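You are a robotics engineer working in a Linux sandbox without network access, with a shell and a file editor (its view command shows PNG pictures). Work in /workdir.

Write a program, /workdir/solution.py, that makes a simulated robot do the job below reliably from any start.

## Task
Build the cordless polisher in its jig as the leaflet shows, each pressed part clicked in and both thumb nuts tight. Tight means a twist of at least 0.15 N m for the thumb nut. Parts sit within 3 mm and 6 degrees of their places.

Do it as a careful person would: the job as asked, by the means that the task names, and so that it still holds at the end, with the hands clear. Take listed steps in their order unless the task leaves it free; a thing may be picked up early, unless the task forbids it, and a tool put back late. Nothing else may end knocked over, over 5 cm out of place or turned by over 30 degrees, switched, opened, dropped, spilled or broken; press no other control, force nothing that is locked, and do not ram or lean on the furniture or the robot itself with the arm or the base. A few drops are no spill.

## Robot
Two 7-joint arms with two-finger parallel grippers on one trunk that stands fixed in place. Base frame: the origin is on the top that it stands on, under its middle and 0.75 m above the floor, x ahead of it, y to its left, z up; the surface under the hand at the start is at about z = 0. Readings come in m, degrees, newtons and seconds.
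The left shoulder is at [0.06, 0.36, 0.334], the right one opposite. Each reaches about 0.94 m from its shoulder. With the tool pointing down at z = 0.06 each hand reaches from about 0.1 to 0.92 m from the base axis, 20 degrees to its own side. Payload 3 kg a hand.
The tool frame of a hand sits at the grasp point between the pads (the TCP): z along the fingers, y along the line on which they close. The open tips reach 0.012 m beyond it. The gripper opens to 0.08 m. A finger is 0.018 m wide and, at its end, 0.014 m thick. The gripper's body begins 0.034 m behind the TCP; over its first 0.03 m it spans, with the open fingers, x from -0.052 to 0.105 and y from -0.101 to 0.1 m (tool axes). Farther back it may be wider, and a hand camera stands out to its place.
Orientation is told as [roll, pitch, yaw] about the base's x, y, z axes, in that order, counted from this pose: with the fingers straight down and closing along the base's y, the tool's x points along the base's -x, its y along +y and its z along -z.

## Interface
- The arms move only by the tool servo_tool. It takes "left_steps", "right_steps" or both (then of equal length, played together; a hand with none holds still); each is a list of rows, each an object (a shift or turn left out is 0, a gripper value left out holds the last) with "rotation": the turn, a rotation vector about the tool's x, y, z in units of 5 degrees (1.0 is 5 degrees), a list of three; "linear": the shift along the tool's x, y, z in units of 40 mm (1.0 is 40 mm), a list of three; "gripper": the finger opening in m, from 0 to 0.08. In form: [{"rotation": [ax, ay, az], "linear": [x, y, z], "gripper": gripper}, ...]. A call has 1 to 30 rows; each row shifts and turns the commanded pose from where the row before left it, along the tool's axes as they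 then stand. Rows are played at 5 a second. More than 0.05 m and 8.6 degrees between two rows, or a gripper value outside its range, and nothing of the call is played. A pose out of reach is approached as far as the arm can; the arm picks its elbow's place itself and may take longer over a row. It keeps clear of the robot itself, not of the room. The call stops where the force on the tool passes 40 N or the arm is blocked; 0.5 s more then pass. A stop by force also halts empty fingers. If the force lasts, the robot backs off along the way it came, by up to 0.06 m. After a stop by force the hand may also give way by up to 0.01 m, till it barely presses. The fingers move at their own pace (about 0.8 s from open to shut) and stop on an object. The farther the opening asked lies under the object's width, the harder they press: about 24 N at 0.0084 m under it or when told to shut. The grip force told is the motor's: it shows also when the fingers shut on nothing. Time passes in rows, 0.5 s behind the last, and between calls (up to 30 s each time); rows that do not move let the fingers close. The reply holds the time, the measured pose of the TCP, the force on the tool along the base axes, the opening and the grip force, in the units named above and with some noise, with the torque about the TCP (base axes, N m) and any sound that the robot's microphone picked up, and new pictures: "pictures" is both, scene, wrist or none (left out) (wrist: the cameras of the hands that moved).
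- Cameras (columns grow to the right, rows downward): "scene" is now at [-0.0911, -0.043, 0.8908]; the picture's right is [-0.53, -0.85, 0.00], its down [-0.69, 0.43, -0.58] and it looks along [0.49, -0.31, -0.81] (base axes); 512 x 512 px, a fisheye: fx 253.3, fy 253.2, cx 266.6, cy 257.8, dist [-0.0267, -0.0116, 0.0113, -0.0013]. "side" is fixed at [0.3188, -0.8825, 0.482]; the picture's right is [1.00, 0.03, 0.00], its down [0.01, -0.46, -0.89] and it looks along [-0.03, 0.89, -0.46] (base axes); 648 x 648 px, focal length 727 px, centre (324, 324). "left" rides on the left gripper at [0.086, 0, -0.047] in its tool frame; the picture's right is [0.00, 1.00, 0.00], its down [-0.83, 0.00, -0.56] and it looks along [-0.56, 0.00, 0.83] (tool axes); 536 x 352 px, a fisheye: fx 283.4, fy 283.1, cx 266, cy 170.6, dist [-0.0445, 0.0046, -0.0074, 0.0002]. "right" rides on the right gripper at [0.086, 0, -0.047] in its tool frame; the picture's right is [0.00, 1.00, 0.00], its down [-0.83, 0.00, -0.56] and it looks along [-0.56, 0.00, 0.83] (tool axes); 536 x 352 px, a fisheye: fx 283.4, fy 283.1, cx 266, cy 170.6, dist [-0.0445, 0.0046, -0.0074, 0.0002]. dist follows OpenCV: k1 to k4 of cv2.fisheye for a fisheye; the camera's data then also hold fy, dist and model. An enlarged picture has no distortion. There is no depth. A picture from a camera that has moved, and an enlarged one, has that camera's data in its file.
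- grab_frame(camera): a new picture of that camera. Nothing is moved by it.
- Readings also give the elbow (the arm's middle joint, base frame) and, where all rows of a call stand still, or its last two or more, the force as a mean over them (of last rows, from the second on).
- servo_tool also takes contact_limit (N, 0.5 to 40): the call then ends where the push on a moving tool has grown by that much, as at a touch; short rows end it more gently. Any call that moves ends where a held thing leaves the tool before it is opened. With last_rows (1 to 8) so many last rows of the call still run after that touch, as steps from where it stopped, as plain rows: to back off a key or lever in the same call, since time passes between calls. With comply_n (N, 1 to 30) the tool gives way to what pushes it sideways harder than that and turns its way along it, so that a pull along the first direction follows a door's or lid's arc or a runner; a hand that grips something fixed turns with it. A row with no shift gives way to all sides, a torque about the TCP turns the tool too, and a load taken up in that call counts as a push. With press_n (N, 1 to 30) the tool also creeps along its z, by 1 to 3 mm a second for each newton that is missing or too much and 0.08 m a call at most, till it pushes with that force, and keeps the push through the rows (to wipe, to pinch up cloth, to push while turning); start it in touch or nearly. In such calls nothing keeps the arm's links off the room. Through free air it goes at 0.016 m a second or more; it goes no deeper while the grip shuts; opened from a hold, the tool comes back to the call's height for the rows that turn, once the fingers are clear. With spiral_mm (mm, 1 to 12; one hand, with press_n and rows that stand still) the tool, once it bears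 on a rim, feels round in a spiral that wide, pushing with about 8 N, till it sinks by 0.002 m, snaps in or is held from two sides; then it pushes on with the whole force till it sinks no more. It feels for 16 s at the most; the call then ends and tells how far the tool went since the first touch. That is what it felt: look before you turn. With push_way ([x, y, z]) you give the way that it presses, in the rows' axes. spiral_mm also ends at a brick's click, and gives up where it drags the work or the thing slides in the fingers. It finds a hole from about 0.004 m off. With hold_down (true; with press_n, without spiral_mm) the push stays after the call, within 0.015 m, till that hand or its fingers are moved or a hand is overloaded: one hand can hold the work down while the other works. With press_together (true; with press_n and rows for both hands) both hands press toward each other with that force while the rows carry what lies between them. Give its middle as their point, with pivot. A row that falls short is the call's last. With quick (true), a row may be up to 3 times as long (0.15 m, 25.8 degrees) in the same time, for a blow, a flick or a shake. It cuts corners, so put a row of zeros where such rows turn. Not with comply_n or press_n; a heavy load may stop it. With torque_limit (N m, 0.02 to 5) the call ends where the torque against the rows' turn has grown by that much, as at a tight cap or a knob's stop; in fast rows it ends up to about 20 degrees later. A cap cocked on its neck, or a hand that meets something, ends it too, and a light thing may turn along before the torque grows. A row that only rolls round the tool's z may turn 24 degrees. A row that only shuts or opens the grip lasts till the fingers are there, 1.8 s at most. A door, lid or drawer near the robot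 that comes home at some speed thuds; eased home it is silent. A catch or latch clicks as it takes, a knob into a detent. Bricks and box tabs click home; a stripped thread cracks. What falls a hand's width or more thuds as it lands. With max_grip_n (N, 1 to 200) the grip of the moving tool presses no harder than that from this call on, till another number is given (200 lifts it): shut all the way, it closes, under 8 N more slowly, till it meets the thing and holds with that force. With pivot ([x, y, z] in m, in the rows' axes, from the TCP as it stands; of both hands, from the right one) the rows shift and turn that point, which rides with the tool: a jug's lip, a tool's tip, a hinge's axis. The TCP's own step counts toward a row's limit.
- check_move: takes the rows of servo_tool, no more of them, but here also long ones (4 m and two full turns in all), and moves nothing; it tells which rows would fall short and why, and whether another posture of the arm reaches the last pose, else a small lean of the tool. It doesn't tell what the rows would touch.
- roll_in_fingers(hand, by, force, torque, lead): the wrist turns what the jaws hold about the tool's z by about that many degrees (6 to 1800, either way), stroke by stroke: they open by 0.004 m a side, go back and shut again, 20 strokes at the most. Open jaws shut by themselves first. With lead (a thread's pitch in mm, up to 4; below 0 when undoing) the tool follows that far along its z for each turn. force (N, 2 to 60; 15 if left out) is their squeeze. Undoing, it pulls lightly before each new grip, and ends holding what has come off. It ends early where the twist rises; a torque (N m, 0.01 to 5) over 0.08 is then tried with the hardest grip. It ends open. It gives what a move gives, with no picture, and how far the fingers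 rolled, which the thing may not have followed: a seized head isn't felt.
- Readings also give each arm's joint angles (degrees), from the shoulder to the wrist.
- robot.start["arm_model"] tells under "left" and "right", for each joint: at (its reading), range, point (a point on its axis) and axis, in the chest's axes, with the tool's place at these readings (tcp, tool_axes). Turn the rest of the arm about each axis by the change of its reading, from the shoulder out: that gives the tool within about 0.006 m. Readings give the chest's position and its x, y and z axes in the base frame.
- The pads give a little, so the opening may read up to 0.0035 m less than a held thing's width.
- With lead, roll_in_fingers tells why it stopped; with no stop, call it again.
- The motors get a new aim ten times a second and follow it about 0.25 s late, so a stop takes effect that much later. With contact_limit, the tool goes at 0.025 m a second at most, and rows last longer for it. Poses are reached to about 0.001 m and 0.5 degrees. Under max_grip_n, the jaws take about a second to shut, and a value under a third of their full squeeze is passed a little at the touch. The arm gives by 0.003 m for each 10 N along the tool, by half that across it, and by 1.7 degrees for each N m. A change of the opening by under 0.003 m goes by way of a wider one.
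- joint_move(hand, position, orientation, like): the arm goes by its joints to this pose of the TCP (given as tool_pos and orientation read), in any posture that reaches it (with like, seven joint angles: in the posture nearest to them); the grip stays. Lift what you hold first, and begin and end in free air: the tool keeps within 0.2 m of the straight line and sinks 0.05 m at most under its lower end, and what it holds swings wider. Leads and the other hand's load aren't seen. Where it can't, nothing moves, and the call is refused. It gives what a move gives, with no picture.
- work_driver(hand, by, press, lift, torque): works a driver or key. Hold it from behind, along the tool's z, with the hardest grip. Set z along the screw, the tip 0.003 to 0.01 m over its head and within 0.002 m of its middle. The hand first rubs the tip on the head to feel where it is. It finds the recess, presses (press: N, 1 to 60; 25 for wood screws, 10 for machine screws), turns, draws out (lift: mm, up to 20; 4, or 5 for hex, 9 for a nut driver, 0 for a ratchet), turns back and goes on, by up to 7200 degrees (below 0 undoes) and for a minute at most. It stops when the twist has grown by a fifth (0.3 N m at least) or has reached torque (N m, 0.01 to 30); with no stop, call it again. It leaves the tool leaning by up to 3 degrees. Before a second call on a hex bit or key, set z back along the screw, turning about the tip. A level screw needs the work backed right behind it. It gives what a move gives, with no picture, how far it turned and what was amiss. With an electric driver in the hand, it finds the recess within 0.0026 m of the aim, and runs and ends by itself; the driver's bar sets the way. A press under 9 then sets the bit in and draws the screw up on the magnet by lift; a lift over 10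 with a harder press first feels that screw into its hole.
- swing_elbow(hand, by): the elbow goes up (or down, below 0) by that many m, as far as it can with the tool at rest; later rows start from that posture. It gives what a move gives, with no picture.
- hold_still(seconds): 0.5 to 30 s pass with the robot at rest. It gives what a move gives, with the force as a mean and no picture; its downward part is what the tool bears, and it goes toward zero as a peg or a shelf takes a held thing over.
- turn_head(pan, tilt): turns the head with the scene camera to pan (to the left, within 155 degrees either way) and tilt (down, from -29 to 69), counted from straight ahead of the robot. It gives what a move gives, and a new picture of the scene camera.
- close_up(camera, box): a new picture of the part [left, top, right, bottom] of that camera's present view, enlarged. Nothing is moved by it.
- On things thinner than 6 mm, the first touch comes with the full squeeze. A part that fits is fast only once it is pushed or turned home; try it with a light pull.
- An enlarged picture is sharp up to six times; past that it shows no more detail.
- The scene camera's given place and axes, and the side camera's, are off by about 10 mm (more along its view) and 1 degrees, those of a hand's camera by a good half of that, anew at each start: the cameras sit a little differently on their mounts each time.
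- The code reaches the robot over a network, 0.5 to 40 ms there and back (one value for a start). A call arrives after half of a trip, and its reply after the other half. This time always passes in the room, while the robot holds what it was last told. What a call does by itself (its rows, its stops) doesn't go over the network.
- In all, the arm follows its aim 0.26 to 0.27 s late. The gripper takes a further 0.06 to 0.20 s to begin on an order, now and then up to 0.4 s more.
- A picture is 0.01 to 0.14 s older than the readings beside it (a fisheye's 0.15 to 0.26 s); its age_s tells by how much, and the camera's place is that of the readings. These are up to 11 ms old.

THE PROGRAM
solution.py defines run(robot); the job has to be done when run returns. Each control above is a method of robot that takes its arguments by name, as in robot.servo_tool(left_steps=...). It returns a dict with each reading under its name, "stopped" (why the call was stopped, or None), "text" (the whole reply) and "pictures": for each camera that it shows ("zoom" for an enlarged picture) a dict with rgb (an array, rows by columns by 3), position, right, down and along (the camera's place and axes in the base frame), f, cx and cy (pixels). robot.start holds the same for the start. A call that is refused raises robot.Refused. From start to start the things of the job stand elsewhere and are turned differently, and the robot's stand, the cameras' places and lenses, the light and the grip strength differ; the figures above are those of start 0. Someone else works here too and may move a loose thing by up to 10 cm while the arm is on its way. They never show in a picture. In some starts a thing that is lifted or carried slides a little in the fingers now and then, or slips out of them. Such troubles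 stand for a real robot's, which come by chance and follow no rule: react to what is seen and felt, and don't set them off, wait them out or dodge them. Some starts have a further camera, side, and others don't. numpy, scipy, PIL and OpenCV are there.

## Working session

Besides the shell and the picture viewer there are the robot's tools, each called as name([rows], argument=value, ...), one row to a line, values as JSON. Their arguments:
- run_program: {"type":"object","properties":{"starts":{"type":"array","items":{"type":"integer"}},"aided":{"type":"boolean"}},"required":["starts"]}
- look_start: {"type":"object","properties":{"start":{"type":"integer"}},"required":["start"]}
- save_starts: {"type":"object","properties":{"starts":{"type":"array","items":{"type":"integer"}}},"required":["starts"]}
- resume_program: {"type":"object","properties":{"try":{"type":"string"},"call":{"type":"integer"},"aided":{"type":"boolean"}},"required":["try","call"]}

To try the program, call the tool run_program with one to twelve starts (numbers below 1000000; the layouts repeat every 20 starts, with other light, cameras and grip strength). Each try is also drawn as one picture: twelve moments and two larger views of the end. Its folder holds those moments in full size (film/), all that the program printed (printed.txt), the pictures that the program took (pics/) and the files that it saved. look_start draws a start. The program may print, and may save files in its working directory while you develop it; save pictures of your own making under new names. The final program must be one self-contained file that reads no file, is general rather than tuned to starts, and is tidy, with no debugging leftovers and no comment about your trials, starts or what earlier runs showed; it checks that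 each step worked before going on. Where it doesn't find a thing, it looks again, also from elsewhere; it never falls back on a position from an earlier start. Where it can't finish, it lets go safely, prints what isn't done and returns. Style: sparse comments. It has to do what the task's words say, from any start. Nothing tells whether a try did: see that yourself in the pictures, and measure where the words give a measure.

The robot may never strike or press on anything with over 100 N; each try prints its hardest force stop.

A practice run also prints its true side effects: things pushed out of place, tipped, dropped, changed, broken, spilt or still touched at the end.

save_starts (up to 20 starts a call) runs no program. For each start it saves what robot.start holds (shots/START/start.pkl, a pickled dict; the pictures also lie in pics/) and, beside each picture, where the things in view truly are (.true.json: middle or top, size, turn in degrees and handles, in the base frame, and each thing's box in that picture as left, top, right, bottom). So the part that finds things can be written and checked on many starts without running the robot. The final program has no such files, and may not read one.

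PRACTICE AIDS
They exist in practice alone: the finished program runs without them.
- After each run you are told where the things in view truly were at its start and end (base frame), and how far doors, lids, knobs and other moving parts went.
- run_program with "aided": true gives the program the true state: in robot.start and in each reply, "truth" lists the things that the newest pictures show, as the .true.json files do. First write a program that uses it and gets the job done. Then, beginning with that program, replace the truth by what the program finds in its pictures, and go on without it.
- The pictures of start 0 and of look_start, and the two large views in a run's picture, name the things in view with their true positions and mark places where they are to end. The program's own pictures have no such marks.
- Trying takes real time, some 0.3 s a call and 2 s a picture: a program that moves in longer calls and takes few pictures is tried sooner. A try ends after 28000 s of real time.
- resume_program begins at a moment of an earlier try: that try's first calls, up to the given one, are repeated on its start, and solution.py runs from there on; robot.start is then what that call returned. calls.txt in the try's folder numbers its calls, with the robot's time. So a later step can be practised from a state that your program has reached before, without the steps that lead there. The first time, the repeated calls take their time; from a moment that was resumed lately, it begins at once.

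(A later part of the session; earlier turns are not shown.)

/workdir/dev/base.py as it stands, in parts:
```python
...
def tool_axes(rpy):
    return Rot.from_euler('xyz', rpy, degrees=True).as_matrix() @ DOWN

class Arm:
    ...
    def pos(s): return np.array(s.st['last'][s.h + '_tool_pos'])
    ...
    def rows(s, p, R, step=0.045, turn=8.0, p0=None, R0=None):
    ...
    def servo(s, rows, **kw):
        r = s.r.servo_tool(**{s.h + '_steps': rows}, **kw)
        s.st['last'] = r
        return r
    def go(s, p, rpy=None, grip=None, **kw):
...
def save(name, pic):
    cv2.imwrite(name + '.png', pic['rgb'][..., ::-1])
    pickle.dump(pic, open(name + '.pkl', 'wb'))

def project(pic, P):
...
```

View /tmp/a.png

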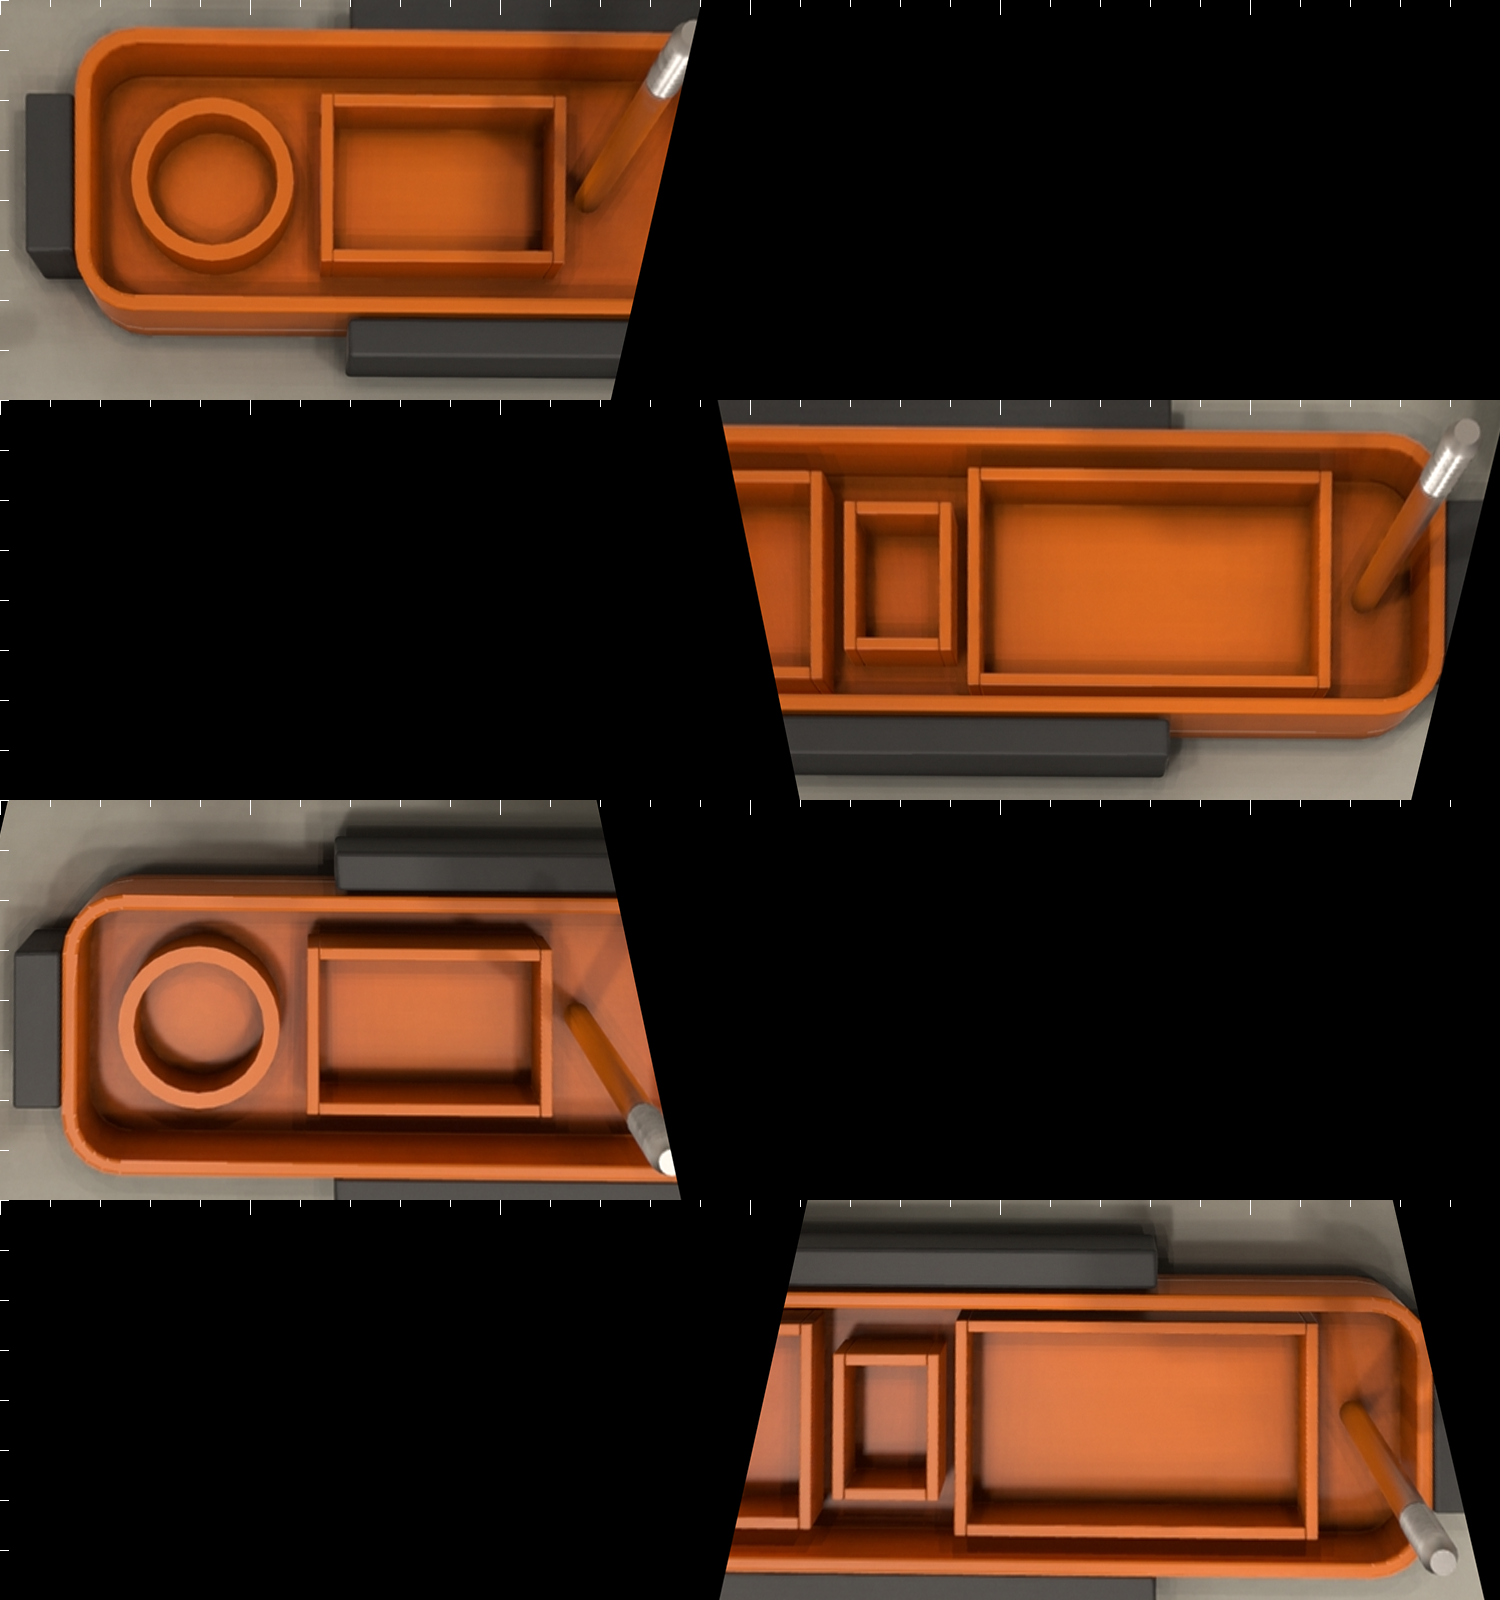

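```bash
cd /workdir; cat > /tmp/t.py <<'EOF'
import sys; sys.path.insert(0,'dev')
from base import *
import glob
np.set_printoptions(suppress=True,precision=2,linewidth=200)
C0=np.array([[0,1,0],[-0.8262,0,-0.5633],[-0.5633,0,0.8262]]).T
for h in 'RL':
    A=[];b=[];N=[]
    for f in sorted(glob.glob(f'runs/006_start0/{h}*.pkl')):
        p=pickle.load(open(f,'rb')); R=p['R']
        C=np.stack([p['right'],p['down'],p['along']],1)
        A.append(np.hstack([C@C0.T,np.eye(3)])); b.append((p['position']-p['tcp'])*1000); N.append(f[16:])
    A=np.vstack(A);b=np.hstack(b)
    x=np.linalg.lstsq(A,b,rcond=None)[0]; print(h,x,(A@x-b).reshape(-1,3).std(0))
O=[]
for i in range(20):
    s=pickle.load(open(f'shots/{i}/start.pkl','rb'))
    O.append(np.r_[[(s['pictures'][h]['position']-s[h+'_tool_pos'])*1000 for h in ('left','right')]].ravel())
print(np.array(O)[:10])
EOF
python3 /tmp/t.py
```

```text
R [ 85.79   0.04 -47.26  -0.86  -0.42   0.12] [0.14 0.11 0.2 ]
L [ 85.89  -0.06 -47.12  -0.84  -0.11   0.56] [0.15 0.13 0.18]
[[-86.9  -0.1  47.7 -86.5  -0.1  47.5]
 [-85.3   0.7  47.6 -85.4   0.7  47.4]
 [-86.3  -0.7  47.7 -86.4  -0.8  47.5]
 [-86.4   0.7  47.8 -86.5   0.6  47.4]
 [-86.7   0.   47.8 -86.9  -0.3  47.7]
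 [-86.9   0.   47.8 -86.8  -0.9  47.8]
 [-84.9   0.5  47.8 -85.4   0.8  47.4]
 [-85.1  -0.6  47.8 -84.9  -0.8  47.6]
 [-85.6   1.1  47.7 -85.9   1.3  47.6]
 [-85.6   0.9  47.9 -85.4   0.8  47.7]]
```

```bash
cd /workdir; cat > dev/ba.py <<'EOF'
import numpy as np, cv2, pickle, glob
from scipy.spatial.transform import Rotation as Rot
from scipy.optimize import least_squares
np.set_printoptions(suppress=True,precision=2,linewidth=200)
C0=np.array([[0,1,0],[-0.8262,0,-0.5633],[-0.5633,0,0.8262]]).T
def load(f):
    p=pickle.load(open(f,'rb')); p['name']=f.split('/')[-1][:-4]
    p['C']=np.stack([p['right'],p['down'],p['along']],1); p['p']=p['position']*1000
    p['im']=cv2.GaussianBlur(np.sqrt(p['rgb'].astype('float32')/255),(0,0),1.0)
    return p
def proj(p,P,m):
    C=p['C']@Rot.from_rotvec(np.radians(m[3:])).as_matrix(); c=p['p']+p['C']@m[:3]
    d=(P-c)@C
    return np.stack([p['cx']+p['f']*d[...,0]/d[...,2],p['cy']+p['f']*d[...,1]/d[...,2]],-1)
def circle(r,z,x=0,n=48):
    a=np.arange(n)*2*np.pi/n
    return np.c_[x+r*np.cos(a),r*np.sin(a),a*0+z,-np.sin(a),np.cos(a),a*0]
def rect(l,w,z,x=0,gap=2.5,nl=12,nw=8):
    s=np.linspace(-1,1,nl)*(l/2-gap); t=np.linspace(-1,1,nw)*(w/2-gap); o=[]
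    for g in (-1,1):
        o+= [np.c_[x+s,s*0+g*w/2,s*0+z,s*0+1,s*0,s*0],np.c_[t*0+x+g*l/2,t,t*0+z,t*0,t*0+1,t*0]]
    return np.vstack(o)
def place(E,q):
    R=Rot.from_euler('z',q[3],degrees=True).as_matrix()
    return E[:,:3]@R.T+q[:3],E[:,3:]@R.T
def samp(im,uv):
    return cv2.remap(im,uv[...,0].astype('float32'),uv[...,1].astype('float32'),cv2.INTER_LINEAR,borderMode=cv2.BORDER_REPLICATE)
def frames(p,P,T,m):
    uv=proj(p,P,m); t=proj(p,P+T*.1,m)-uv; t/=np.linalg.norm(t,axis=1)[:,None]
    return uv,t,t[:,::-1]*[1,-1]
def match(p,P,T,m,w):
    uv,t,n=frames(p,P,T,m); s=np.arange(-w-1,w+1.01,.5)
    prof=sum(samp(p['im'],uv[:,None]+s[None,:,None]*n[:,None]+k*t[:,None]) for k in (-2,0,2))/3
    g=np.linalg.norm(prof[:,2:]-prof[:,:-2],axis=2); s=s[1:-1]
    pk=(g[:,1:-1]>=g[:,:-2])&(g[:,1:-1]>g[:,2:])
    sc=pk*g[:,1:-1]*np.exp(-.5*(s[1:-1]/(w*.6))**2); i=sc.argmax(1)+1; r=np.arange(len(i))
    a,b,c=g[r,i-1],g[r,i],g[r,i+1]; d=s[i]+.25*(a-c)/np.minimum(a-2*b+c,-1e-9)
    ok=(sc.max(1)>0)&(b>.008)&(uv>w+2).all(1)&(uv<534-w).all(1)
    return uv+d[:,None]*n,n,ok
def coarse(p,E,q,m,rg=8,st=.4):
    P,T=place(E,q); uv,t,n=frames(p,P,T,m); best=[]
    gx=cv2.Sobel(p['im'],-1,1,0);gy=cv2.Sobel(p['im'],-1,0,1)
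    D=np.array([[a,b,0] for a in np.arange(-rg,rg+.01,st) for b in np.arange(-rg,rg+.01,st)])
    U=proj(p,P[None]+D[:,None],m); ins=((U>2)&(U<533)).all(2)
    g=np.linalg.norm(samp(gx,U)*n[None,:,:1]+samp(gy,U)*n[None,:,1:],axis=2)
    sc=(np.minimum(g,.12)*ins).sum(1)/ins.sum(1).clip(30)
    return D[sc.argmax()]
def draw(p,P,m):
    im=p['rgb'][...,::-1].copy()
    for u in proj(p,P,m): 
        if abs(u).max()<2000: cv2.circle(im,(int(u[0]*16),int(u[1]*16)),16,(0,255,0),-1,cv2.LINE_AA,4)
    return im
EOF
cat > /tmp/t.py <<'EOF'
import sys; sys.path.insert(0,'dev')
from ba import *
V=[load(f) for f in sorted(glob.glob('runs/006_start0/?_sh*.pkl'))]
D=dict(L=274,W=56,H=14,Li=268,Wi=50,rx=109.6,ro=16.1,ri=13.2,rz=10,mx=63.4,ml=49,mw=33.4,mli=44,mwi=28.6,mz=10,sx=-.8,sl=23.4,sw=41.6,sli=18.6,swi=36.6,sz=10,wx=-27.6,wl=21.4,ww=29.4,wli=16.6,wwi=24.6,wz=10,bx=-77.9,bl=73,bw=43.4,bli=68.4,bwi=38.6,bz=10)
K=list(D)
def model(v):
    d=dict(zip(K,v))
    E=[rect(d['L'],d['W'],d['H'],0,14,50,8),rect(d['Li'],d['Wi'],d['H'],0,11,50,8),circle(d['ro'],d['rz'],d['rx']),circle(d['ri'],d['rz'],d['rx'])]
    for c in 'mswb': E+=[rect(d[c+'l'],d[c+'w'],d[c+'z'],d[c+'x'],3.5),rect(d[c+'li'],d[c+'wi'],d[c+'z'],d[c+'x'],1.5)]
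    return np.vstack(E)
v0=np.array(list(D.values()),float); q0=np.array([272,-30,6,90.])
x=np.r_[np.zeros(12),q0,v0]
offs=[coarse(p,model(v0),q0,np.zeros(6)) for p in V]
for p,o in zip(V,offs): print(p['name'],o)
mt=lambda x,p:x[:6] if p['name'][0]=='R' else x[6:12]
for it,w in enumerate([6,6,5,4,3,3,2.5,2.5,2]):
    P,T=place(model(x[16:]),x[12:16])
    M=[match(p,P+(o if it==0 else 0),T,mt(x,p),w) for p,o in zip(V,offs)]
    def f(x,sep=False):
        P,T=place(model(x[16:]),x[12:16])
        r=[((proj(p,P[ok],mt(x,p))-u[ok])*n[ok]).sum(1) for p,(u,n,ok) in zip(V,M)]
        if sep: return r
        return np.concatenate(r+[x[:12]/np.tile([5,5,5,.6,.6,.6],2),(x[16:]-v0)*(1 if it>1 else 10),[(x[14]-6)*100]])
    x=least_squares(f,x,loss='soft_l1' if it<2 else 'cauchy',f_scale=.7).x
    print(it,x[:16],[round(float(np.median(abs(r))),2) for r in f(x,True)])
print({k:round(float(a),2) for k,a in zip(K,x[16:])})
pickle.dump(x,open('/tmp/ba.pkl','wb'))
P,T=place(model(x[16:]),x[12:16])
cv2.imwrite('/tmp/a.png',np.vstack([np.hstack([draw(p,P,mt(x,p)) for p in V[k:k+3]]) for k in (1,14)]))
EOF
time python3 /tmp/t.py
```

```text
L_sh_-170_-0.1 [ 5.2 -4.8  0. ]
L_sh_-170_0.06 [ 7.6 -5.2  0. ]
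L_sh_-90_-0.1 [4.  4.8 0. ]
L_sh_-90_0.06 [4.  6.4 0. ]
L_sh_0_-0.1 [-7.2  4.8  0. ]
L_sh_0_0.06 [-6.4 -0.4  0. ]
R_sh_0_-0.02 [ 4.8 -0.8  0. ]
R_sh_0_-0.1 [ 4.  -1.6  0. ]
R_sh_0_0.06 [ 5.2 -2.   0. ]
R_sh_180_-0.02 [-6.8  1.6  0. ]
R_sh_180_-0.1 [-6.4  0.8  0. ]
R_sh_180_0.06 [-6.8  0.8  0. ]
R_sh_90_-0.02 [0.4 6.  0. ]
R_sh_90_-0.1 [0.4 5.6 0. ]
R_sh_90_0.06 [0.4 5.2 0. ]
R_sh_low [0.4 7.6 0. ]
R_sh_top [0.  5.2 0. ]
0 [  2.17  -3.03  -4.52   0.55  -0.24  -0.37  -5.88   5.55   1.55   0.19   0.32   0.4  271.26 -30.69   6.    89.92] [2.33, 5.05, 1.49, 1.63, 2.18, 3.83, 0.45, 0.94, 0.4, 0.33, 0.73, 0.76, 0.32, 0.27, 0.31, 0.3, 0.24]
1 [  2.4   -3.15  -4.58   0.53  -0.3   -0.49  -5.61   3.57   1.56  -0.35   0.26   0.35 271.28 -30.64   6.    90.  ] [1.76, 2.52, 1.52, 1.46, 1.89, 1.77, 0.33, 0.48, 0.54, 0.38, 0.6, 0.42, 0.21, 0.27, 0.28, 0.24, 0.2]
2 [  2.33  -3.2   -4.5    0.51  -0.28  -0.5   -5.55   1.05   2.74  -1.05   0.28   0.24 271.3  -30.65   6.    90.02] [1.24, 2.19, 1.02, 1.51, 1.56, 1.86, 0.37, 0.36, 0.44, 0.38, 0.41, 0.37, 0.18, 0.3, 0.22, 0.18, 0.18]
3 [  2.33  -3.21  -4.5    0.5   -0.28  -0.5   -5.78   0.71   3.04  -1.13   0.35   0.3  271.3  -30.65   6.    90.02] [1.19, 1.58, 0.94, 1.25, 1.51, 1.55, 0.36, 0.35, 0.4, 0.4, 0.39, 0.37, 0.18, 0.31, 0.22, 0.19, 0.18]
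4 [  2.32  -3.21  -4.5    0.5   -0.28  -0.5   -5.83   0.82   3.06  -1.08   0.36   0.34 271.3  -30.64   6.    90.02] [1.01, 1.24, 0.93, 1.02, 1.21, 1.23, 0.38, 0.34, 0.41, 0.39, 0.42, 0.36, 0.18, 0.31, 0.21, 0.17, 0.19]
5 [  2.32  -3.21  -4.5    0.5   -0.28  -0.5   -5.8    0.88   3.07  -1.06   0.35   0.34 271.3  -30.64   6.    90.02] [1.02, 1.21, 0.91, 0.98, 1.23, 1.2, 0.38, 0.34, 0.4, 0.38, 0.41, 0.37, 0.17, 0.31, 0.21, 0.17, 0.19]
6 [  2.32  -3.21  -4.49   0.5   -0.28  -0.5   -5.91   0.74   3.07  -1.1    0.39   0.35 271.3  -30.63   6.    90.02] [1.04, 1.11, 0.78, 0.94, 1.09, 1.08, 0.38, 0.33, 0.4, 0.38, 0.4, 0.37, 0.16, 0.32, 0.21, 0.17, 0.18]
7 [  2.32  -3.21  -4.49   0.5   -0.28  -0.5   -5.98   0.66   3.07  -1.13   0.41   0.35 271.3  -30.63   6.    90.02] [1.01, 1.13, 0.73, 0.91, 1.06, 1.11, 0.37, 0.34, 0.41, 0.38, 0.41, 0.37, 0.17, 0.31, 0.22, 0.17, 0.18]
8 [  2.32  -3.21  -4.49   0.5   -0.28  -0.5   -6.1    0.52   3.05  -1.17   0.44   0.36 271.3  -30.63   6.    90.02] [0.97, 0.92, 0.6, 0.82, 1.07, 0.94, 0.38, 0.33, 0.36, 0.37, 0.41, 0.37, 0.17, 0.31, 0.23, 0.16, 0.18]
{'L': 274.02, 'W': 56.04, 'H': 13.0, 'Li': 267.94, 'Wi': 50.09, 'rx': 110.0, 'ro': 16.48, 'ri': 13.23, 'rz': 10.09, 'mx': 62.98, 'ml': 49.56, 'mw': 33.74, 'mli': 44.8, 'mwi': 28.83, 'mz': 11.03, 'sx': 0.09, 'sl': 23.69, 'sw': 41.84, 'sli': 18.87, 'swi': 36.9, 'sz': 10.84, 'wx': -26.89, 'wl': 21.72, 'ww': 29.78, 'wli': 16.96, 'wwi': 24.92, 'wz': 10.82, 'bx': -77.93, 'bl': 73.67, 'bw': 43.75, 'bli': 69.02, 'bwi': 38.84, 'bz': 10.91}
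real	0m29.587s
user	0m37.237s
sys	0m2.354s
```

```bash
cd /workdir; python3 - <<'EOF'
import re
s=open('/tmp/t.py').read()
s=s.replace("offs=[coarse(p,model(v0),q0,np.zeros(6)) for p in V]","offs=[coarse(p,model(v0),q0,np.zeros(6),rg=16,st=.5) for p in V]")
s=s.replace("D=dict(L=274,W=56,H=14,Li=268,Wi=50,rx=109.6,ro=16.1,ri=13.2,rz=10,mx=63.4,ml=49,mw=33.4,mli=44,mwi=28.6,mz=10,sx=-.8,sl=23.4,sw=41.6,sli=18.6,swi=36.6,sz=10,wx=-27.6,wl=21.4,ww=29.4,wli=16.6,wwi=24.6,wz=10,bx=-77.9,bl=73,bw=43.4,bli=68.4,bwi=38.6,bz=10)",
"D=dict(L=274,W=56,H=13,Li=268,Wi=50,rx=110,ro=16.5,ri=13.3,rz=10,mx=63,ml=49.7,mw=33.7,mli=44.8,mwi=28.8,mz=11,sx=0,sl=23.7,sw=41.7,sli=18.8,swi=36.8,sz=11,wx=-27,wl=21.7,ww=29.7,wli=16.8,wwi=24.8,wz=11,bx=-78,bl=73.7,bw=43.7,bli=68.8,bwi=38.8,bz=11)")
s=s.replace("for p,o in zip(V,offs): print(p['name'],o)","print(np.array(offs[:6]))").replace("    print(it,","    if it in(0,8): print(it,")
open('/tmp/t.py','w').write(s)
EOF
python3 /tmp/t.py
cat > /tmp/t2.py <<'EOF'
import sys; sys.path.insert(0,'dev')
from ba import *
x=pickle.load(open('/tmp/ba.pkl','rb'))
mt=lambda p:x[:6] if p['name'][0]=='R' else x[6:12]
b=x[12:14]-[272,-30]
def vert(n,c,W=32,H=64,s=8):
    p=load(f'runs/006_start0/{n}.pkl'); c=np.r_[c+b,6]; d=c-p['p']; d[2]=0; d/=np.linalg.norm(d); e=np.array([d[1],-d[0],0])
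    A,Z=np.meshgrid(np.arange(-W,W,1/s),np.arange(H,-4,-1/s))
    im=samp(p['rgb'][...,::-1].copy(),proj(p,c+A[...,None]*e+Z[...,None]*[0,0,1],mt(p)))
    im=(255*(im/255)**.7).astype('uint8')
    for z in range(0,H,5): cv2.line(im,(0,(H-z)*s),(im.shape[1],(H-z)*s),(0,0,255) if z%10==0 else (0,200,0),1)
    for a in range(-30,31,5): cv2.line(im,((a+W)*s,0),((a+W)*s,im.shape[0]),(0,0,255) if a%10==0 else (0,200,0),1)
    return im
r1=np.hstack([vert('R_spindle_b',[232,155],16),vert('R_speed_b',[307,215],24),vert('R_switch_b',[307,270],16),vert('L_plate_b',[230,-345]),vert('L_button_b',[209,-120],12)])
r2=np.hstack([vert('L_pad_b',[230,-430],H=34),vert('L_wheel_b',[209,60],12,34),vert('L_nut_b',[227,-210],12,34),vert('R_motor_b',[227,258],20,34),vert('R_bearing_b',[307,155],24,34)])
def top(n,c,z,W,Hh,s=8):
    p=load(f'runs/006_start0/{n}.pkl'); c=np.r_[c+b,6+z]
    A,B=np.meshgrid(np.arange(W,-W,-1/s),np.arange(Hh,-Hh,-1/s))
    im=samp(p['rgb'][...,::-1].copy(),proj(p,c+A[...,None]*[0,1,0]+B[...,None]*[1,0,0],mt(p)))
    im=(255*(im/255)**.7).astype('uint8')
    for a in range(-150,151,5):
        cv2.line(im,((a+W)*s,0),((a+W)*s,im.shape[0] if a%10==0 else 20),(0,0,255),1); cv2.line(im,(0,(a+Hh)*s),(im.shape[1] if a%10==0 else 20,(a+Hh)*s),(0,0,255),1)
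    return im
r3=np.hstack([top('R_motor_a',[227,285],22,34,20),top('R_motor_a',[227,285],11,34,20),top('R_bearing_a',[307,155],11,16,20),top('R_ring_a',[227,355],12,16,20)])
cv2.imwrite('/tmp/a.png',np.vstack([r1,r2,r3]))
EOF
python3 /tmp/t2.py
```

```text
[[ 5.  -4.   0. ]
 [ 5.  -4.5  0. ]
 [ 3.5  7.5  0. ]
 [ 4.   6.   0. ]
 [-6.5  4.   0. ]
 [-6.   1.   0. ]]
0 [  2.35  -3.26  -4.46   0.48  -0.29  -0.48  -5.65   2.63   3.04  -0.59   0.34   0.39 271.28 -30.63   6.    90.  ] [1.6, 2.38, 1.79, 1.51, 1.35, 2.65, 0.35, 0.43, 0.44, 0.42, 0.54, 0.45, 0.22, 0.28, 0.22, 0.23, 0.18]
8 [  2.32  -3.21  -4.49   0.5   -0.28  -0.5   -6.07   0.6    3.04  -1.15   0.43   0.37 271.3  -30.63   6.    90.02] [0.97, 0.92, 0.6, 0.84, 1.02, 0.92, 0.38, 0.33, 0.38, 0.37, 0.4, 0.38, 0.16, 0.31, 0.22, 0.16, 0.18]
{'L': 274.02, 'W': 56.04, 'H': 13.01, 'Li': 267.93, 'Wi': 50.1, 'rx': 110.0, 'ro': 16.48, 'ri': 13.23, 'rz': 10.09, 'mx': 62.98, 'ml': 49.56, 'mw': 33.74, 'mli': 44.8, 'mwi': 28.83, 'mz': 11.04, 'sx': 0.09, 'sl': 23.69, 'sw': 41.84, 'sli': 18.87, 'swi': 36.9, 'sz': 10.85, 'wx': -26.89, 'wl': 21.72, 'ww': 29.78, 'wli': 16.97, 'wwi': 24.92, 'wz': 10.83, 'bx': -77.93, 'bl': 73.67, 'bw': 43.75, 'bli': 69.02, 'bwi': 38.83, 'bz': 10.92}
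```

View /tmp/a.png

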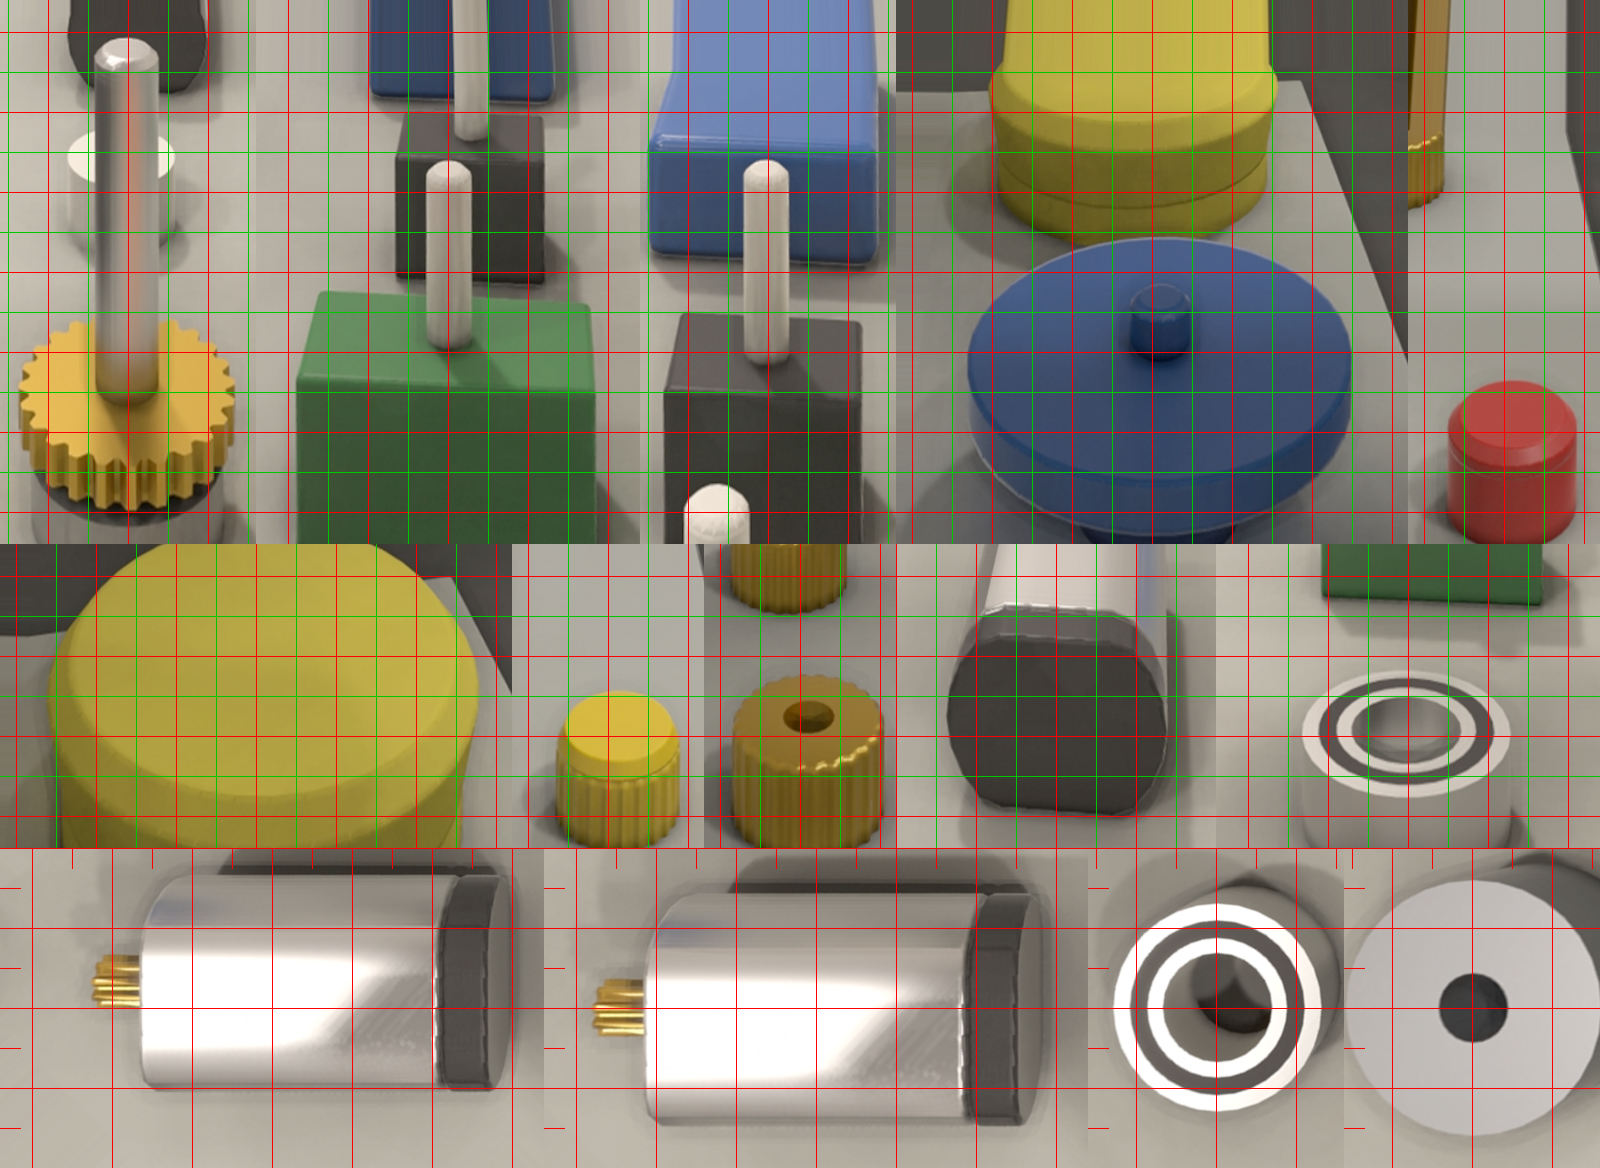

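```bash
cd /workdir; cat > /tmp/t3.py <<'EOF'
import sys; sys.path.insert(0,'dev')
from ba import *
E=[rect(274,56,13,0,14,50,8),rect(268,50,13,0,11,50,8),circle(16.5,10,110),circle(13.25,10,110)]
for x,l,w in ((63,44,28),(0,18,36),(-27,16,24),(-78,68,38)): E+=[rect(l+5.7,w+5.7,11,x,3.5),rect(l+.85,w+.85,11,x,1.5)]
E=np.vstack(E)
out={}
for h in 'RL':
    V=[load(f) for f in sorted(glob.glob(f'runs/006_start0/{h}_sh*.pkl'))]
    q0=np.array([272,-30,6,90.]); x=np.r_[np.zeros(6),q0]
    offs=[coarse(p,E,q0,np.zeros(6),rg=16,st=.5) for p in V]
    for it,w in enumerate([8,8,6,5,4,3,3,2.5,2.5,2]):
        P,T=place(E,x[6:])
        M=[match(p,P+(o if it==0 else 0),T,x[:6],w) for p,o in zip(V,offs)]
        def f(x,sep=False):
            P,T=place(E,x[6:])
            r=[((proj(p,P[ok],x[:6])-u[ok])*n[ok]).sum(1) for p,(u,n,ok) in zip(V,M)]
            if sep: return r
            return np.concatenate(r+[x[:6]/[5,5,5,.6,.6,.6],[(x[8]-6)*(100 if h=='L' else 1)]])
        x=least_squares(f,x,loss='soft_l1' if it<2 else 'cauchy',f_scale=.7).x
        if it in (0,3,9): print(h,it,x,[round(float(np.median(abs(r))),2) for r in f(x,True)])
    out[h]=x
    for p in V:
        y=x[6:].copy()
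        for w in (8,5,3,2):
            P,T=place(E,y); u,n,ok=match(p,P,T,x[:6],w)
            g=lambda y:((proj(p,place(E,y)[0][ok],x[:6])-u[ok])*n[ok]).sum(1)
            y=least_squares(g,y,loss='cauchy',f_scale=.7).x
        print('   ',p['name'],y,np.median(abs(g(y))).round(2))
pickle.dump(out,open('/tmp/cal.pkl','wb'))
EOF
python3 /tmp/t3.py
```

```text
R 0 [  2.26  -3.41  -4.36   0.45  -0.27  -0.49 271.32 -30.57   5.91  90.02] [0.33, 0.22, 0.47, 0.41, 0.4, 0.53, 0.24, 0.33, 0.2, 0.16, 0.21]
R 3 [  2.26  -3.2   -4.4    0.5   -0.27  -0.5  271.32 -30.57   5.97  90.02] [0.33, 0.22, 0.5, 0.38, 0.41, 0.52, 0.22, 0.37, 0.2, 0.14, 0.18]
R 9 [  2.26  -3.2   -4.4    0.51  -0.27  -0.5  271.32 -30.57   5.97  90.02] [0.33, 0.21, 0.5, 0.38, 0.41, 0.52, 0.22, 0.37, 0.2, 0.14, 0.19]
    R_sh_0_-0.02 [271.04 -30.56   6.31  90.07] 0.13
    R_sh_0_-0.1 [271.24 -30.61   6.15  90.07] 0.15
    R_sh_0_0.06 [271.4  -30.66   6.06  89.98] 0.14
    R_sh_180_-0.02 [271.31 -30.43   5.81  90.01] 0.18
    R_sh_180_-0.1 [271.39 -30.52   5.79  89.97] 0.23
    R_sh_180_0.06 [271.08 -30.51   5.95  89.99] 0.2
    R_sh_90_-0.02 [271.33 -30.42   6.    90.03] 0.15
    R_sh_90_-0.1 [271.22 -30.56   5.87  90.02] 0.17
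    R_sh_90_0.06 [271.32 -30.66   5.94  90.02] 0.12
    R_sh_low [271.3  -30.6    5.97  90.  ] 0.14
    R_sh_top [271.27 -30.62   6.04  90.03] 0.14
L 0 [ -5.76   3.54   2.42  -0.29   0.36   0.3  271.1  -30.29   6.    89.98] [1.14, 2.54, 2.2, 2.28, 1.62, 2.97]
L 3 [ -5.03   1.97   4.    -0.72   0.01   0.22 270.96 -30.99   6.    89.99] [1.08, 1.14, 1.09, 1.03, 1.1, 1.4]
L 9 [ -5.7    4.15   3.92  -0.02   0.22   0.32 270.94 -31.36   6.    89.97] [0.76, 0.85, 0.75, 0.52, 0.88, 0.81]
    L_sh_-170_-0.1 [270.31 -30.82   4.74  89.94] 0.82
    L_sh_-170_0.06 [270.39 -31.16   5.2   90.  ] 0.47
    L_sh_-90_-0.1 [271.01 -30.86   6.55  89.97] 0.69
    L_sh_-90_0.06 [270.91 -31.27   6.33  89.93] 0.47
    L_sh_0_-0.1 [271.29 -31.15   5.39  89.87] 0.64
    L_sh_0_0.06 [271.31 -31.48   5.93  90.19] 0.66
```

```bash
cd /workdir; cat dev/base.py > solution.py; cat >> solution.py <<'EOF'

def run(robot):
    st = {'last': robot.start}
    L, R = Arm(robot, 'left', st), Arm(robot, 'right', st)
    def show(tag, r):
        st['last'] = r
        print(tag, r['t'], np.round(np.array(r['right_tool_pos']) * 1000, 1), r['right_orientation'], r['right_force'], r['right_finger_gap'], r['stopped'])
    L.go([L.pos[0], L.pos[1], 0.42], [0, 0, 0])
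    L.go([0.33, 0.62, 0.50], [0, 0, 40])
    R.go([R.pos[0], R.pos[1], 0.35], [0, 0, 0])
    r = robot.joint_move(hand='right', position=[0.28, -0.12, 0.2], orientation=[0, 0, 0], like=[47, -20, 0, 155, 0, 45, 47]); show('jm', r); print(r['text'])
    R.go([0.28, -0.12, 0.12], grip=0.026)
    r = robot.hold_still(seconds=1); show('hold', r)
    def side(name):
        pic = robot.start['pictures']['side']; u, v = project(pic, R.pos + [0, 0, 0.04])
        save(name, robot.close_up(camera='side', box=[int(u - 110), int(v - 110), int(u + 110), int(v + 110)])['pictures']['zoom']); print(name, R.pos)
    side('h0')
    R.go([0.28, -0.12, 0.12], [0, 0, 90]); side('h90')
    R.go([0.35, 0.05, 0.05], [0, 0, 90], grip=0.0) if False else None
    R.go([0.272, 0.08, 0.12], [0, 0, 90], grip=0.0)
    for i in range(3): show('zero', R.servo([{}]))
    for i in range(6): show('+0.3x', R.servo([{'linear': [0.3 / 40, 0, 0]}]))
    for i in range(6): show('-0.3y', R.servo([{'linear': [0, -0.3 / 40, 0]}]))
    for i in range(5): show('go', R.servo(R.rows(np.array([0.272, 0.08, 0.10]), tool_axes([0, 0, 90]))))
    for z in (0.08, 0.06, 0.05): show('go', R.servo(R.rows(np.array([0.272, 0.08, z]), tool_axes([0, 0, 90]))))
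    R.go([0.272, 0.08, 0.12]); R.go([0.33, 0.07, 0.12], [0, 0, 0]); R.go([0.33, 0.07, 0.035], [0, 0, 0])
    r = R.servo([{'linear': [0, 0, 0.05]}] * 12, contact_limit=3); show('touch', r); print(r['text'])
    show('hold', robot.hold_still(seconds=0.5))
    for i in range(3): show('push', R.servo([{'linear': [0, 0, 1 / 40]}, {}, {}]))
    R.go([0.33, 0.07, 0.03], grip=0.03)
    r = R.servo([{'linear': [0, 0, 0.025]}] * 20, contact_limit=3); show('touch', r)
    R.go([0.33, 0.07, 0.15])
    r = robot.swing_elbow(hand='right', by=0.3); show('swing', r); print(r['right_joint angles'], r['text'][:200])
EOF
```

```text
(no output)
```

run_program(starts=[0])

```text
start 0: the program ran to its end; ended at 48 s after 45 calls; force stops 0; side effects: none; picture: runs/007_start0/film.png
truly, at the start (base frame, m): ball bearing middle [0.307, 0.155, 0.012], turned -90.0 degrees; spindle bush middle [0.227, 0.215, 0.012], turned -90.0 degrees; motor middle [0.227, 0.285, 0.017], turned -90.0 degrees; battery pack middle [0.302, 0.355, 0.016], turned -90.0 degrees; top shell middle [0.316, -0.327, 0.018], turned -90.0 degrees; balance ring middle [0.227, 0.355, 0.012], turned -90.0 degrees; geared spindle middle [0.232, 0.155, 0.035], turned -90.0 degrees; speed control middle [0.307, 0.215, 0.028], turned -90.0 degrees; switch middle [0.307, 0.27, 0.028], turned -90.0 degrees; thumb nut middle [0.227, -0.21, 0.012], turned -90.0 degrees; thumb nut middle [0.227, -0.265, 0.012], turned -90.0 degrees; speed wheel middle [0.209, 0.06, 0.012], turned -90.0 degrees; power button middle [0.209, -0.12, 0.012], turned -90.0 degrees; backing plate middle [0.23, -0.345, 0.02], turned -90.0 degrees; polishing pad middle [0.23, -0.43, 0.017], turned -90.0 degrees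; white helmet right vent slider middle [0.702, -0.182, 0.246], slid to -0.0 (shut 0.0, open 0.009)
truly, at the end (base frame, m): ball bearing middle [0.307, 0.155, 0.012], turned -90.0 degrees; spindle bush middle [0.227, 0.215, 0.012], turned -90.0 degrees; motor middle [0.227, 0.285, 0.017], turned -90.0 degrees; battery pack middle [0.302, 0.355, 0.016], turned -90.0 degrees; top shell middle [0.316, -0.327, 0.018], turned -90.0 degrees; balance ring middle [0.227, 0.355, 0.012], turned -90.0 degrees; geared spindle middle [0.232, 0.155, 0.035], turned -90.0 degrees; speed control middle [0.307, 0.215, 0.028], turned -90.0 degrees; switch middle [0.307, 0.27, 0.028], turned -90.0 degrees; thumb nut middle [0.227, -0.21, 0.012], turned -90.0 degrees; thumb nut middle [0.227, -0.265, 0.012], turned -90.0 degrees; speed wheel middle [0.209, 0.06, 0.012], turned -90.0 degrees; power button middle [0.209, -0.12, 0.012], turned -90.0 degrees; backing plate middle [0.23, -0.345, 0.02], turned -90.0 degrees; polishing pad middle [0.23, -0.43, 0.017], turned -90.0 degrees; polisher housing middle [0.272, -0.03, 0.03], turned -90.0 degrees
truly, parts that move: white helmet right vent slider slides from 0 (shut) to 9 (open) mm: -0 at the start, -0 to -0 on the way, -0 at the end
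0706, 0.1198] [0.0, 0.2, -0.3] None [66.7, 14.6, -8.5, 135.8, 4.6, 29.9, 54.8]
right go [0.33  0.07  0.035] [0, 0, 0] -> [0.3306, 0.0696, 0.0361] [-0.2, -0.3, -0.1] None [64.8, 26.9, -5.9, 134.0, 6.9, 19.3, 53.1]
touch 37.9 [330.9  69.4  18.2] [-0.1, -0.4, -0.1] [-0.4, -1.0, -0.1] 0.0 stopped in row 11 (right hand): the force on the tool changed by as much as was asked; the commanded pose now lies on the row's line, as far along as the tool got
t: 37.9
left_tool_pos: [0.3292, 0.6203, 0.5003]
left_orientation: [0.0, 0.1, 39.8]
left_force: [-0.1, -0.3, 0.1]
left_moment: [-0.03, 0.02, 0.03]
left_finger_gap: 0.0799
left_gripper_force: 0.1
left_joint angles: [-16.1, -35.3, -19.9, 125.2, -11.3, 88.6, 7.5]
left_elbow: [-0.0607, 0.3511, 0.6372]
right_tool_pos: [0.3309, 0.0694, 0.0182]
right_orientation: [-0.1, -0.4, -0.1]
right_force: [-0.4, -1.0, -0.1]
right_moment: [0.01, 0.0, 0.03]
right_finger_gap: 0.0
right_gripper_force: 16.1
right_joint angles: [64.2, 29.8, -5.2, 133.2, 7.4, 17.2, 52.7]
right_elbow: [0.1633, -0.1563, 0.5701]
right joints allow a turn about the tool's z of: [100.0, -310.0]
chest position: [-0.0, 0.0001, 0.334]
chest axes: [[1.0, 0.0, 0.0], [0.0, 1.0, 0.0], [0.0, 0.0, 1.0]]
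head pan, tilt: [-31.9, 54.6]
stopped in row 11 (right hand): the force on the tool changed by as much as was asked; the commanded pose now lies on the row's line, as far along as the tool got
hold 38.9 [330.9  69.5  18.2] [-0.1, -0.4, -0.1] [0.8, -0.9, 0.0] 0.0 None
push 40.0 [330.9  69.5  18.2] [-0.1, -0.3, -0.1] [0.5, -1.3, 1.8] 0.0 None
push 41.1 [330.9  69.5  18.2] [-0.1, -0.3, -0.1] [-0.9, -1.7, 6.4] 0.0 None
push 42.2 [330.9  69.5  18.2] [0.0, -0.3, -0.1] [-0.5, -0.2, 6.7] 0.0 None
right go [0.33 0.07 0.03] None -> [0.3299, 0.0697, 0.0266] [0.1, -0.3, 0.2] None [64.3, 28.4, -5.2, 133.8, 7.2, 17.9, 52.6]
touch 46.3 [330.1  69.7  18.5] [0.0, -0.3, 0.1] [-0.9, 0.3, 0.2] 0.03 stopped in row 12 (right hand): the force on the tool changed by as much as was asked; the commanded pose now lies on the row's line, as far along as the tool got
right go [0.33 0.07 0.15] None -> [0.3298, 0.0697, 0.15] [0.1, -0.4, 0.2] None [66.3, 10.3, -8.2, 136.2, 2.1, 33.4, 56.3]
swing 48.3 [330.1  70.  150.1] [0.0, -0.3, 0.1] [-0.4, -0.9, 0.3] 0.03 None
[66.3, 10.3, -8.2, 136.0, 2.2, 33.5, 56.2] t: 48.3
left_tool_pos: [0.3292, 0.6202, 0.5003]
left_orientation: [0.0, 0.1, 39.8]
left_force: [0.9, -0.5, 0.3]
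left_moment: [-0.02, -0.04, 0.02]
left_finger_gap: 0.0799
left_gripper_force: 0.2
left_j
```

```bash
cd /workdir/runs/007_start0; grep -E "^(jm|hold|zero|\+0|-0|go|h0|h90|right go|right_joint)" printed.txt | head -34 | cut -c1-150; python3 -c "
import cv2, numpy as np
cv2.imwrite('/tmp/a.png', np.hstack([cv2.imread('h0.png'),cv2.imread('h90.png')]))"
```

```text
right go [ 0.5528 -0.0887  0.35  ] [0, 0, 0] -> [0.5521, -0.089, 0.3504] [0.0, -0.1, 0.0] None [24.1, 1.6, 4.8, 113.8, -0.2, 64.5, 29.0]
jm 6.5 [ 279.6 -120.1  199.7] [0.2, -0.1, 0.1] [1.4, -0.6, -0.2] 0.0802 None
right_joint angles: [38.8, -27.1, 10.3, 167.8, 7.6, 39.0, 42.0]
right go [ 0.28 -0.12  0.12] None -> [0.281, -0.121, 0.1202] [0.1, 0.1, 0.2] None [36.9, -9.9, 12.1, 169.6, 6.5, 20.3, 42.5]
hold 8.9 [ 280.9 -120.8  120.2] [0.2, 0.0, 0.2] [0.5, 0.4, 0.4] 0.0265 None
h0 [ 0.2809 -0.1208  0.1202]
right go [ 0.28 -0.12  0.12] [0, 0, 90] -> [0.2792, -0.1196, 0.12] [0.0, -0.1, 89.9] None [48.5, -9.7, -1.0, 169.7, -0.4, 19.9, -42.0]
h90 [ 0.2792 -0.1196  0.12  ]
right go [0.272 0.08  0.12 ] [0, 0, 90] -> [0.2711, 0.0805, 0.1192] [0.0, 0.4, 89.8] None [56.0, 12.2, 8.0, 139.6, -3.8, 28.7, -22.6]
zero 14.4 [271.4  79.8 119.4] [0.0, 0.1, 89.7] [0.3, 1.0, -0.6] 0.0 None
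zero 15.1 [271.5  79.8 119.4] [0.0, 0.1, 89.7] [0.5, -0.2, -0.3] 0.0 None
zero 15.8 [271.4  79.8 119.4] [0.0, 0.1, 89.7] [0.7, 0.6, 0.0] 0.0 None
+0.3x 16.6 [271.4  79.8 119.4] [0.0, 0.1, 89.7] [-0.2, -0.3, -0.1] 0.0 None
+0.3x 17.3 [272.5  79.2 119.3] [0.0, 0.1, 89.7] [-1.1, 0.3, 0.0] 0.0 None
+0.3x 18.0 [272.4  79.3 119.3] [0.0, 0.1, 89.7] [0.2, 0.0, -0.2] 0.0 None
+0.3x 18.8 [272.4  79.3 119.3] [0.0, 0.1, 89.7] [-0.7, 0.1, 0.5] 0.0 None
+0.3x 19.5 [272.4  79.3 119.3] [0.0, 0.1, 89.7] [-0.2, 0.1, -0.7] 0.0 None
+0.3x 20.2 [271.8  78.6 119.3] [0.0, 0.1, 89.7] [0.7, 0.1, 0.9] 0.0 None
-0.3y 20.9 [272.7  78.1 119.2] [0.0, 0.1, 89.7] [-0.5, -0.1, -0.1] 0.0 None
-0.3y 21.6 [273.4  78.8 119.3] [0.0, 0.1, 89.7] [0.1, 0.1, -0.3] 0.0 None
-0.3y 22.4 [273.4  78.8 119.3] [0.0, 0.1, 89.7] [0.9, -0.5, -0.5] 0.0 None
-0.3y 23.1 [273.4  78.8 119.3] [0.0, 0.1, 89.7] [-0.2, -1.2, -0.7] 0.0 None
-0.3y 23.8 [274.2  78.  119.4] [0.0, 0.1, 89.7] [-0.1, -0.1, 0.2] 0.0 None
-0.3y 24.6 [274.1  78.1 119.4] [0.0, 0.1, 89.7] [-0.5, -0.1, 0.4] 0.0 None
go 25.3 [271.8  80.  100.4] [0.0, 0.1, 90.3] [0.6, -0.3, 0.1] 0.0 None
go 26.0 [271.7  80.2  99.1] [0.0, 0.1, 89.7] [0.3, -0.1, 0.0] 0.0 None
go 26.7 [271.5  80.1 100.1] [0.0, 0.1, 90.3] [0.2, -0.1, -0.5] 0.0 None
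go 27.5 [273.1  79.8  99.9] [0.0, 0.1, 89.7] [-0.8, -0.2, -0.8] 0.0 None
go 28.2 [272.2  80.3 100.1] [-0.3, -0.4, 90.3] [0.2, 0.3, 0.9] 0.0 None
go 28.9 [271.9  79.9  80.3] [0.0, 0.1, 89.8] [-0.8, 0.1, -0.6] 0.0 None
go 29.7 [271.7  79.8  59.8] [0.3, 0.0, 90.1] [0.0, 0.3, 0.5] 0.0 None
go 30.5 [271.8  79.9  50.3] [0.3, 0.1, 90.1] [0.7, 0.3, -0.2] 0.0 None
right go [0.272 0.08  0.12 ] None -> [0.2709, 0.0799, 0.1198] [0.2, 0.0, 90.1] None [57.1, 12.0, 6.9, 139.9, -2.6, 28.3, -23.9]
right go [0.33 0.07 0.12] [0, 0, 0] -> [0.3308, 0.0706, 0.1198] [0.0, 0.2, -0.3] None [66.7, 14.6, -8.5, 135.8, 4.6, 29.9, 54.8]
```

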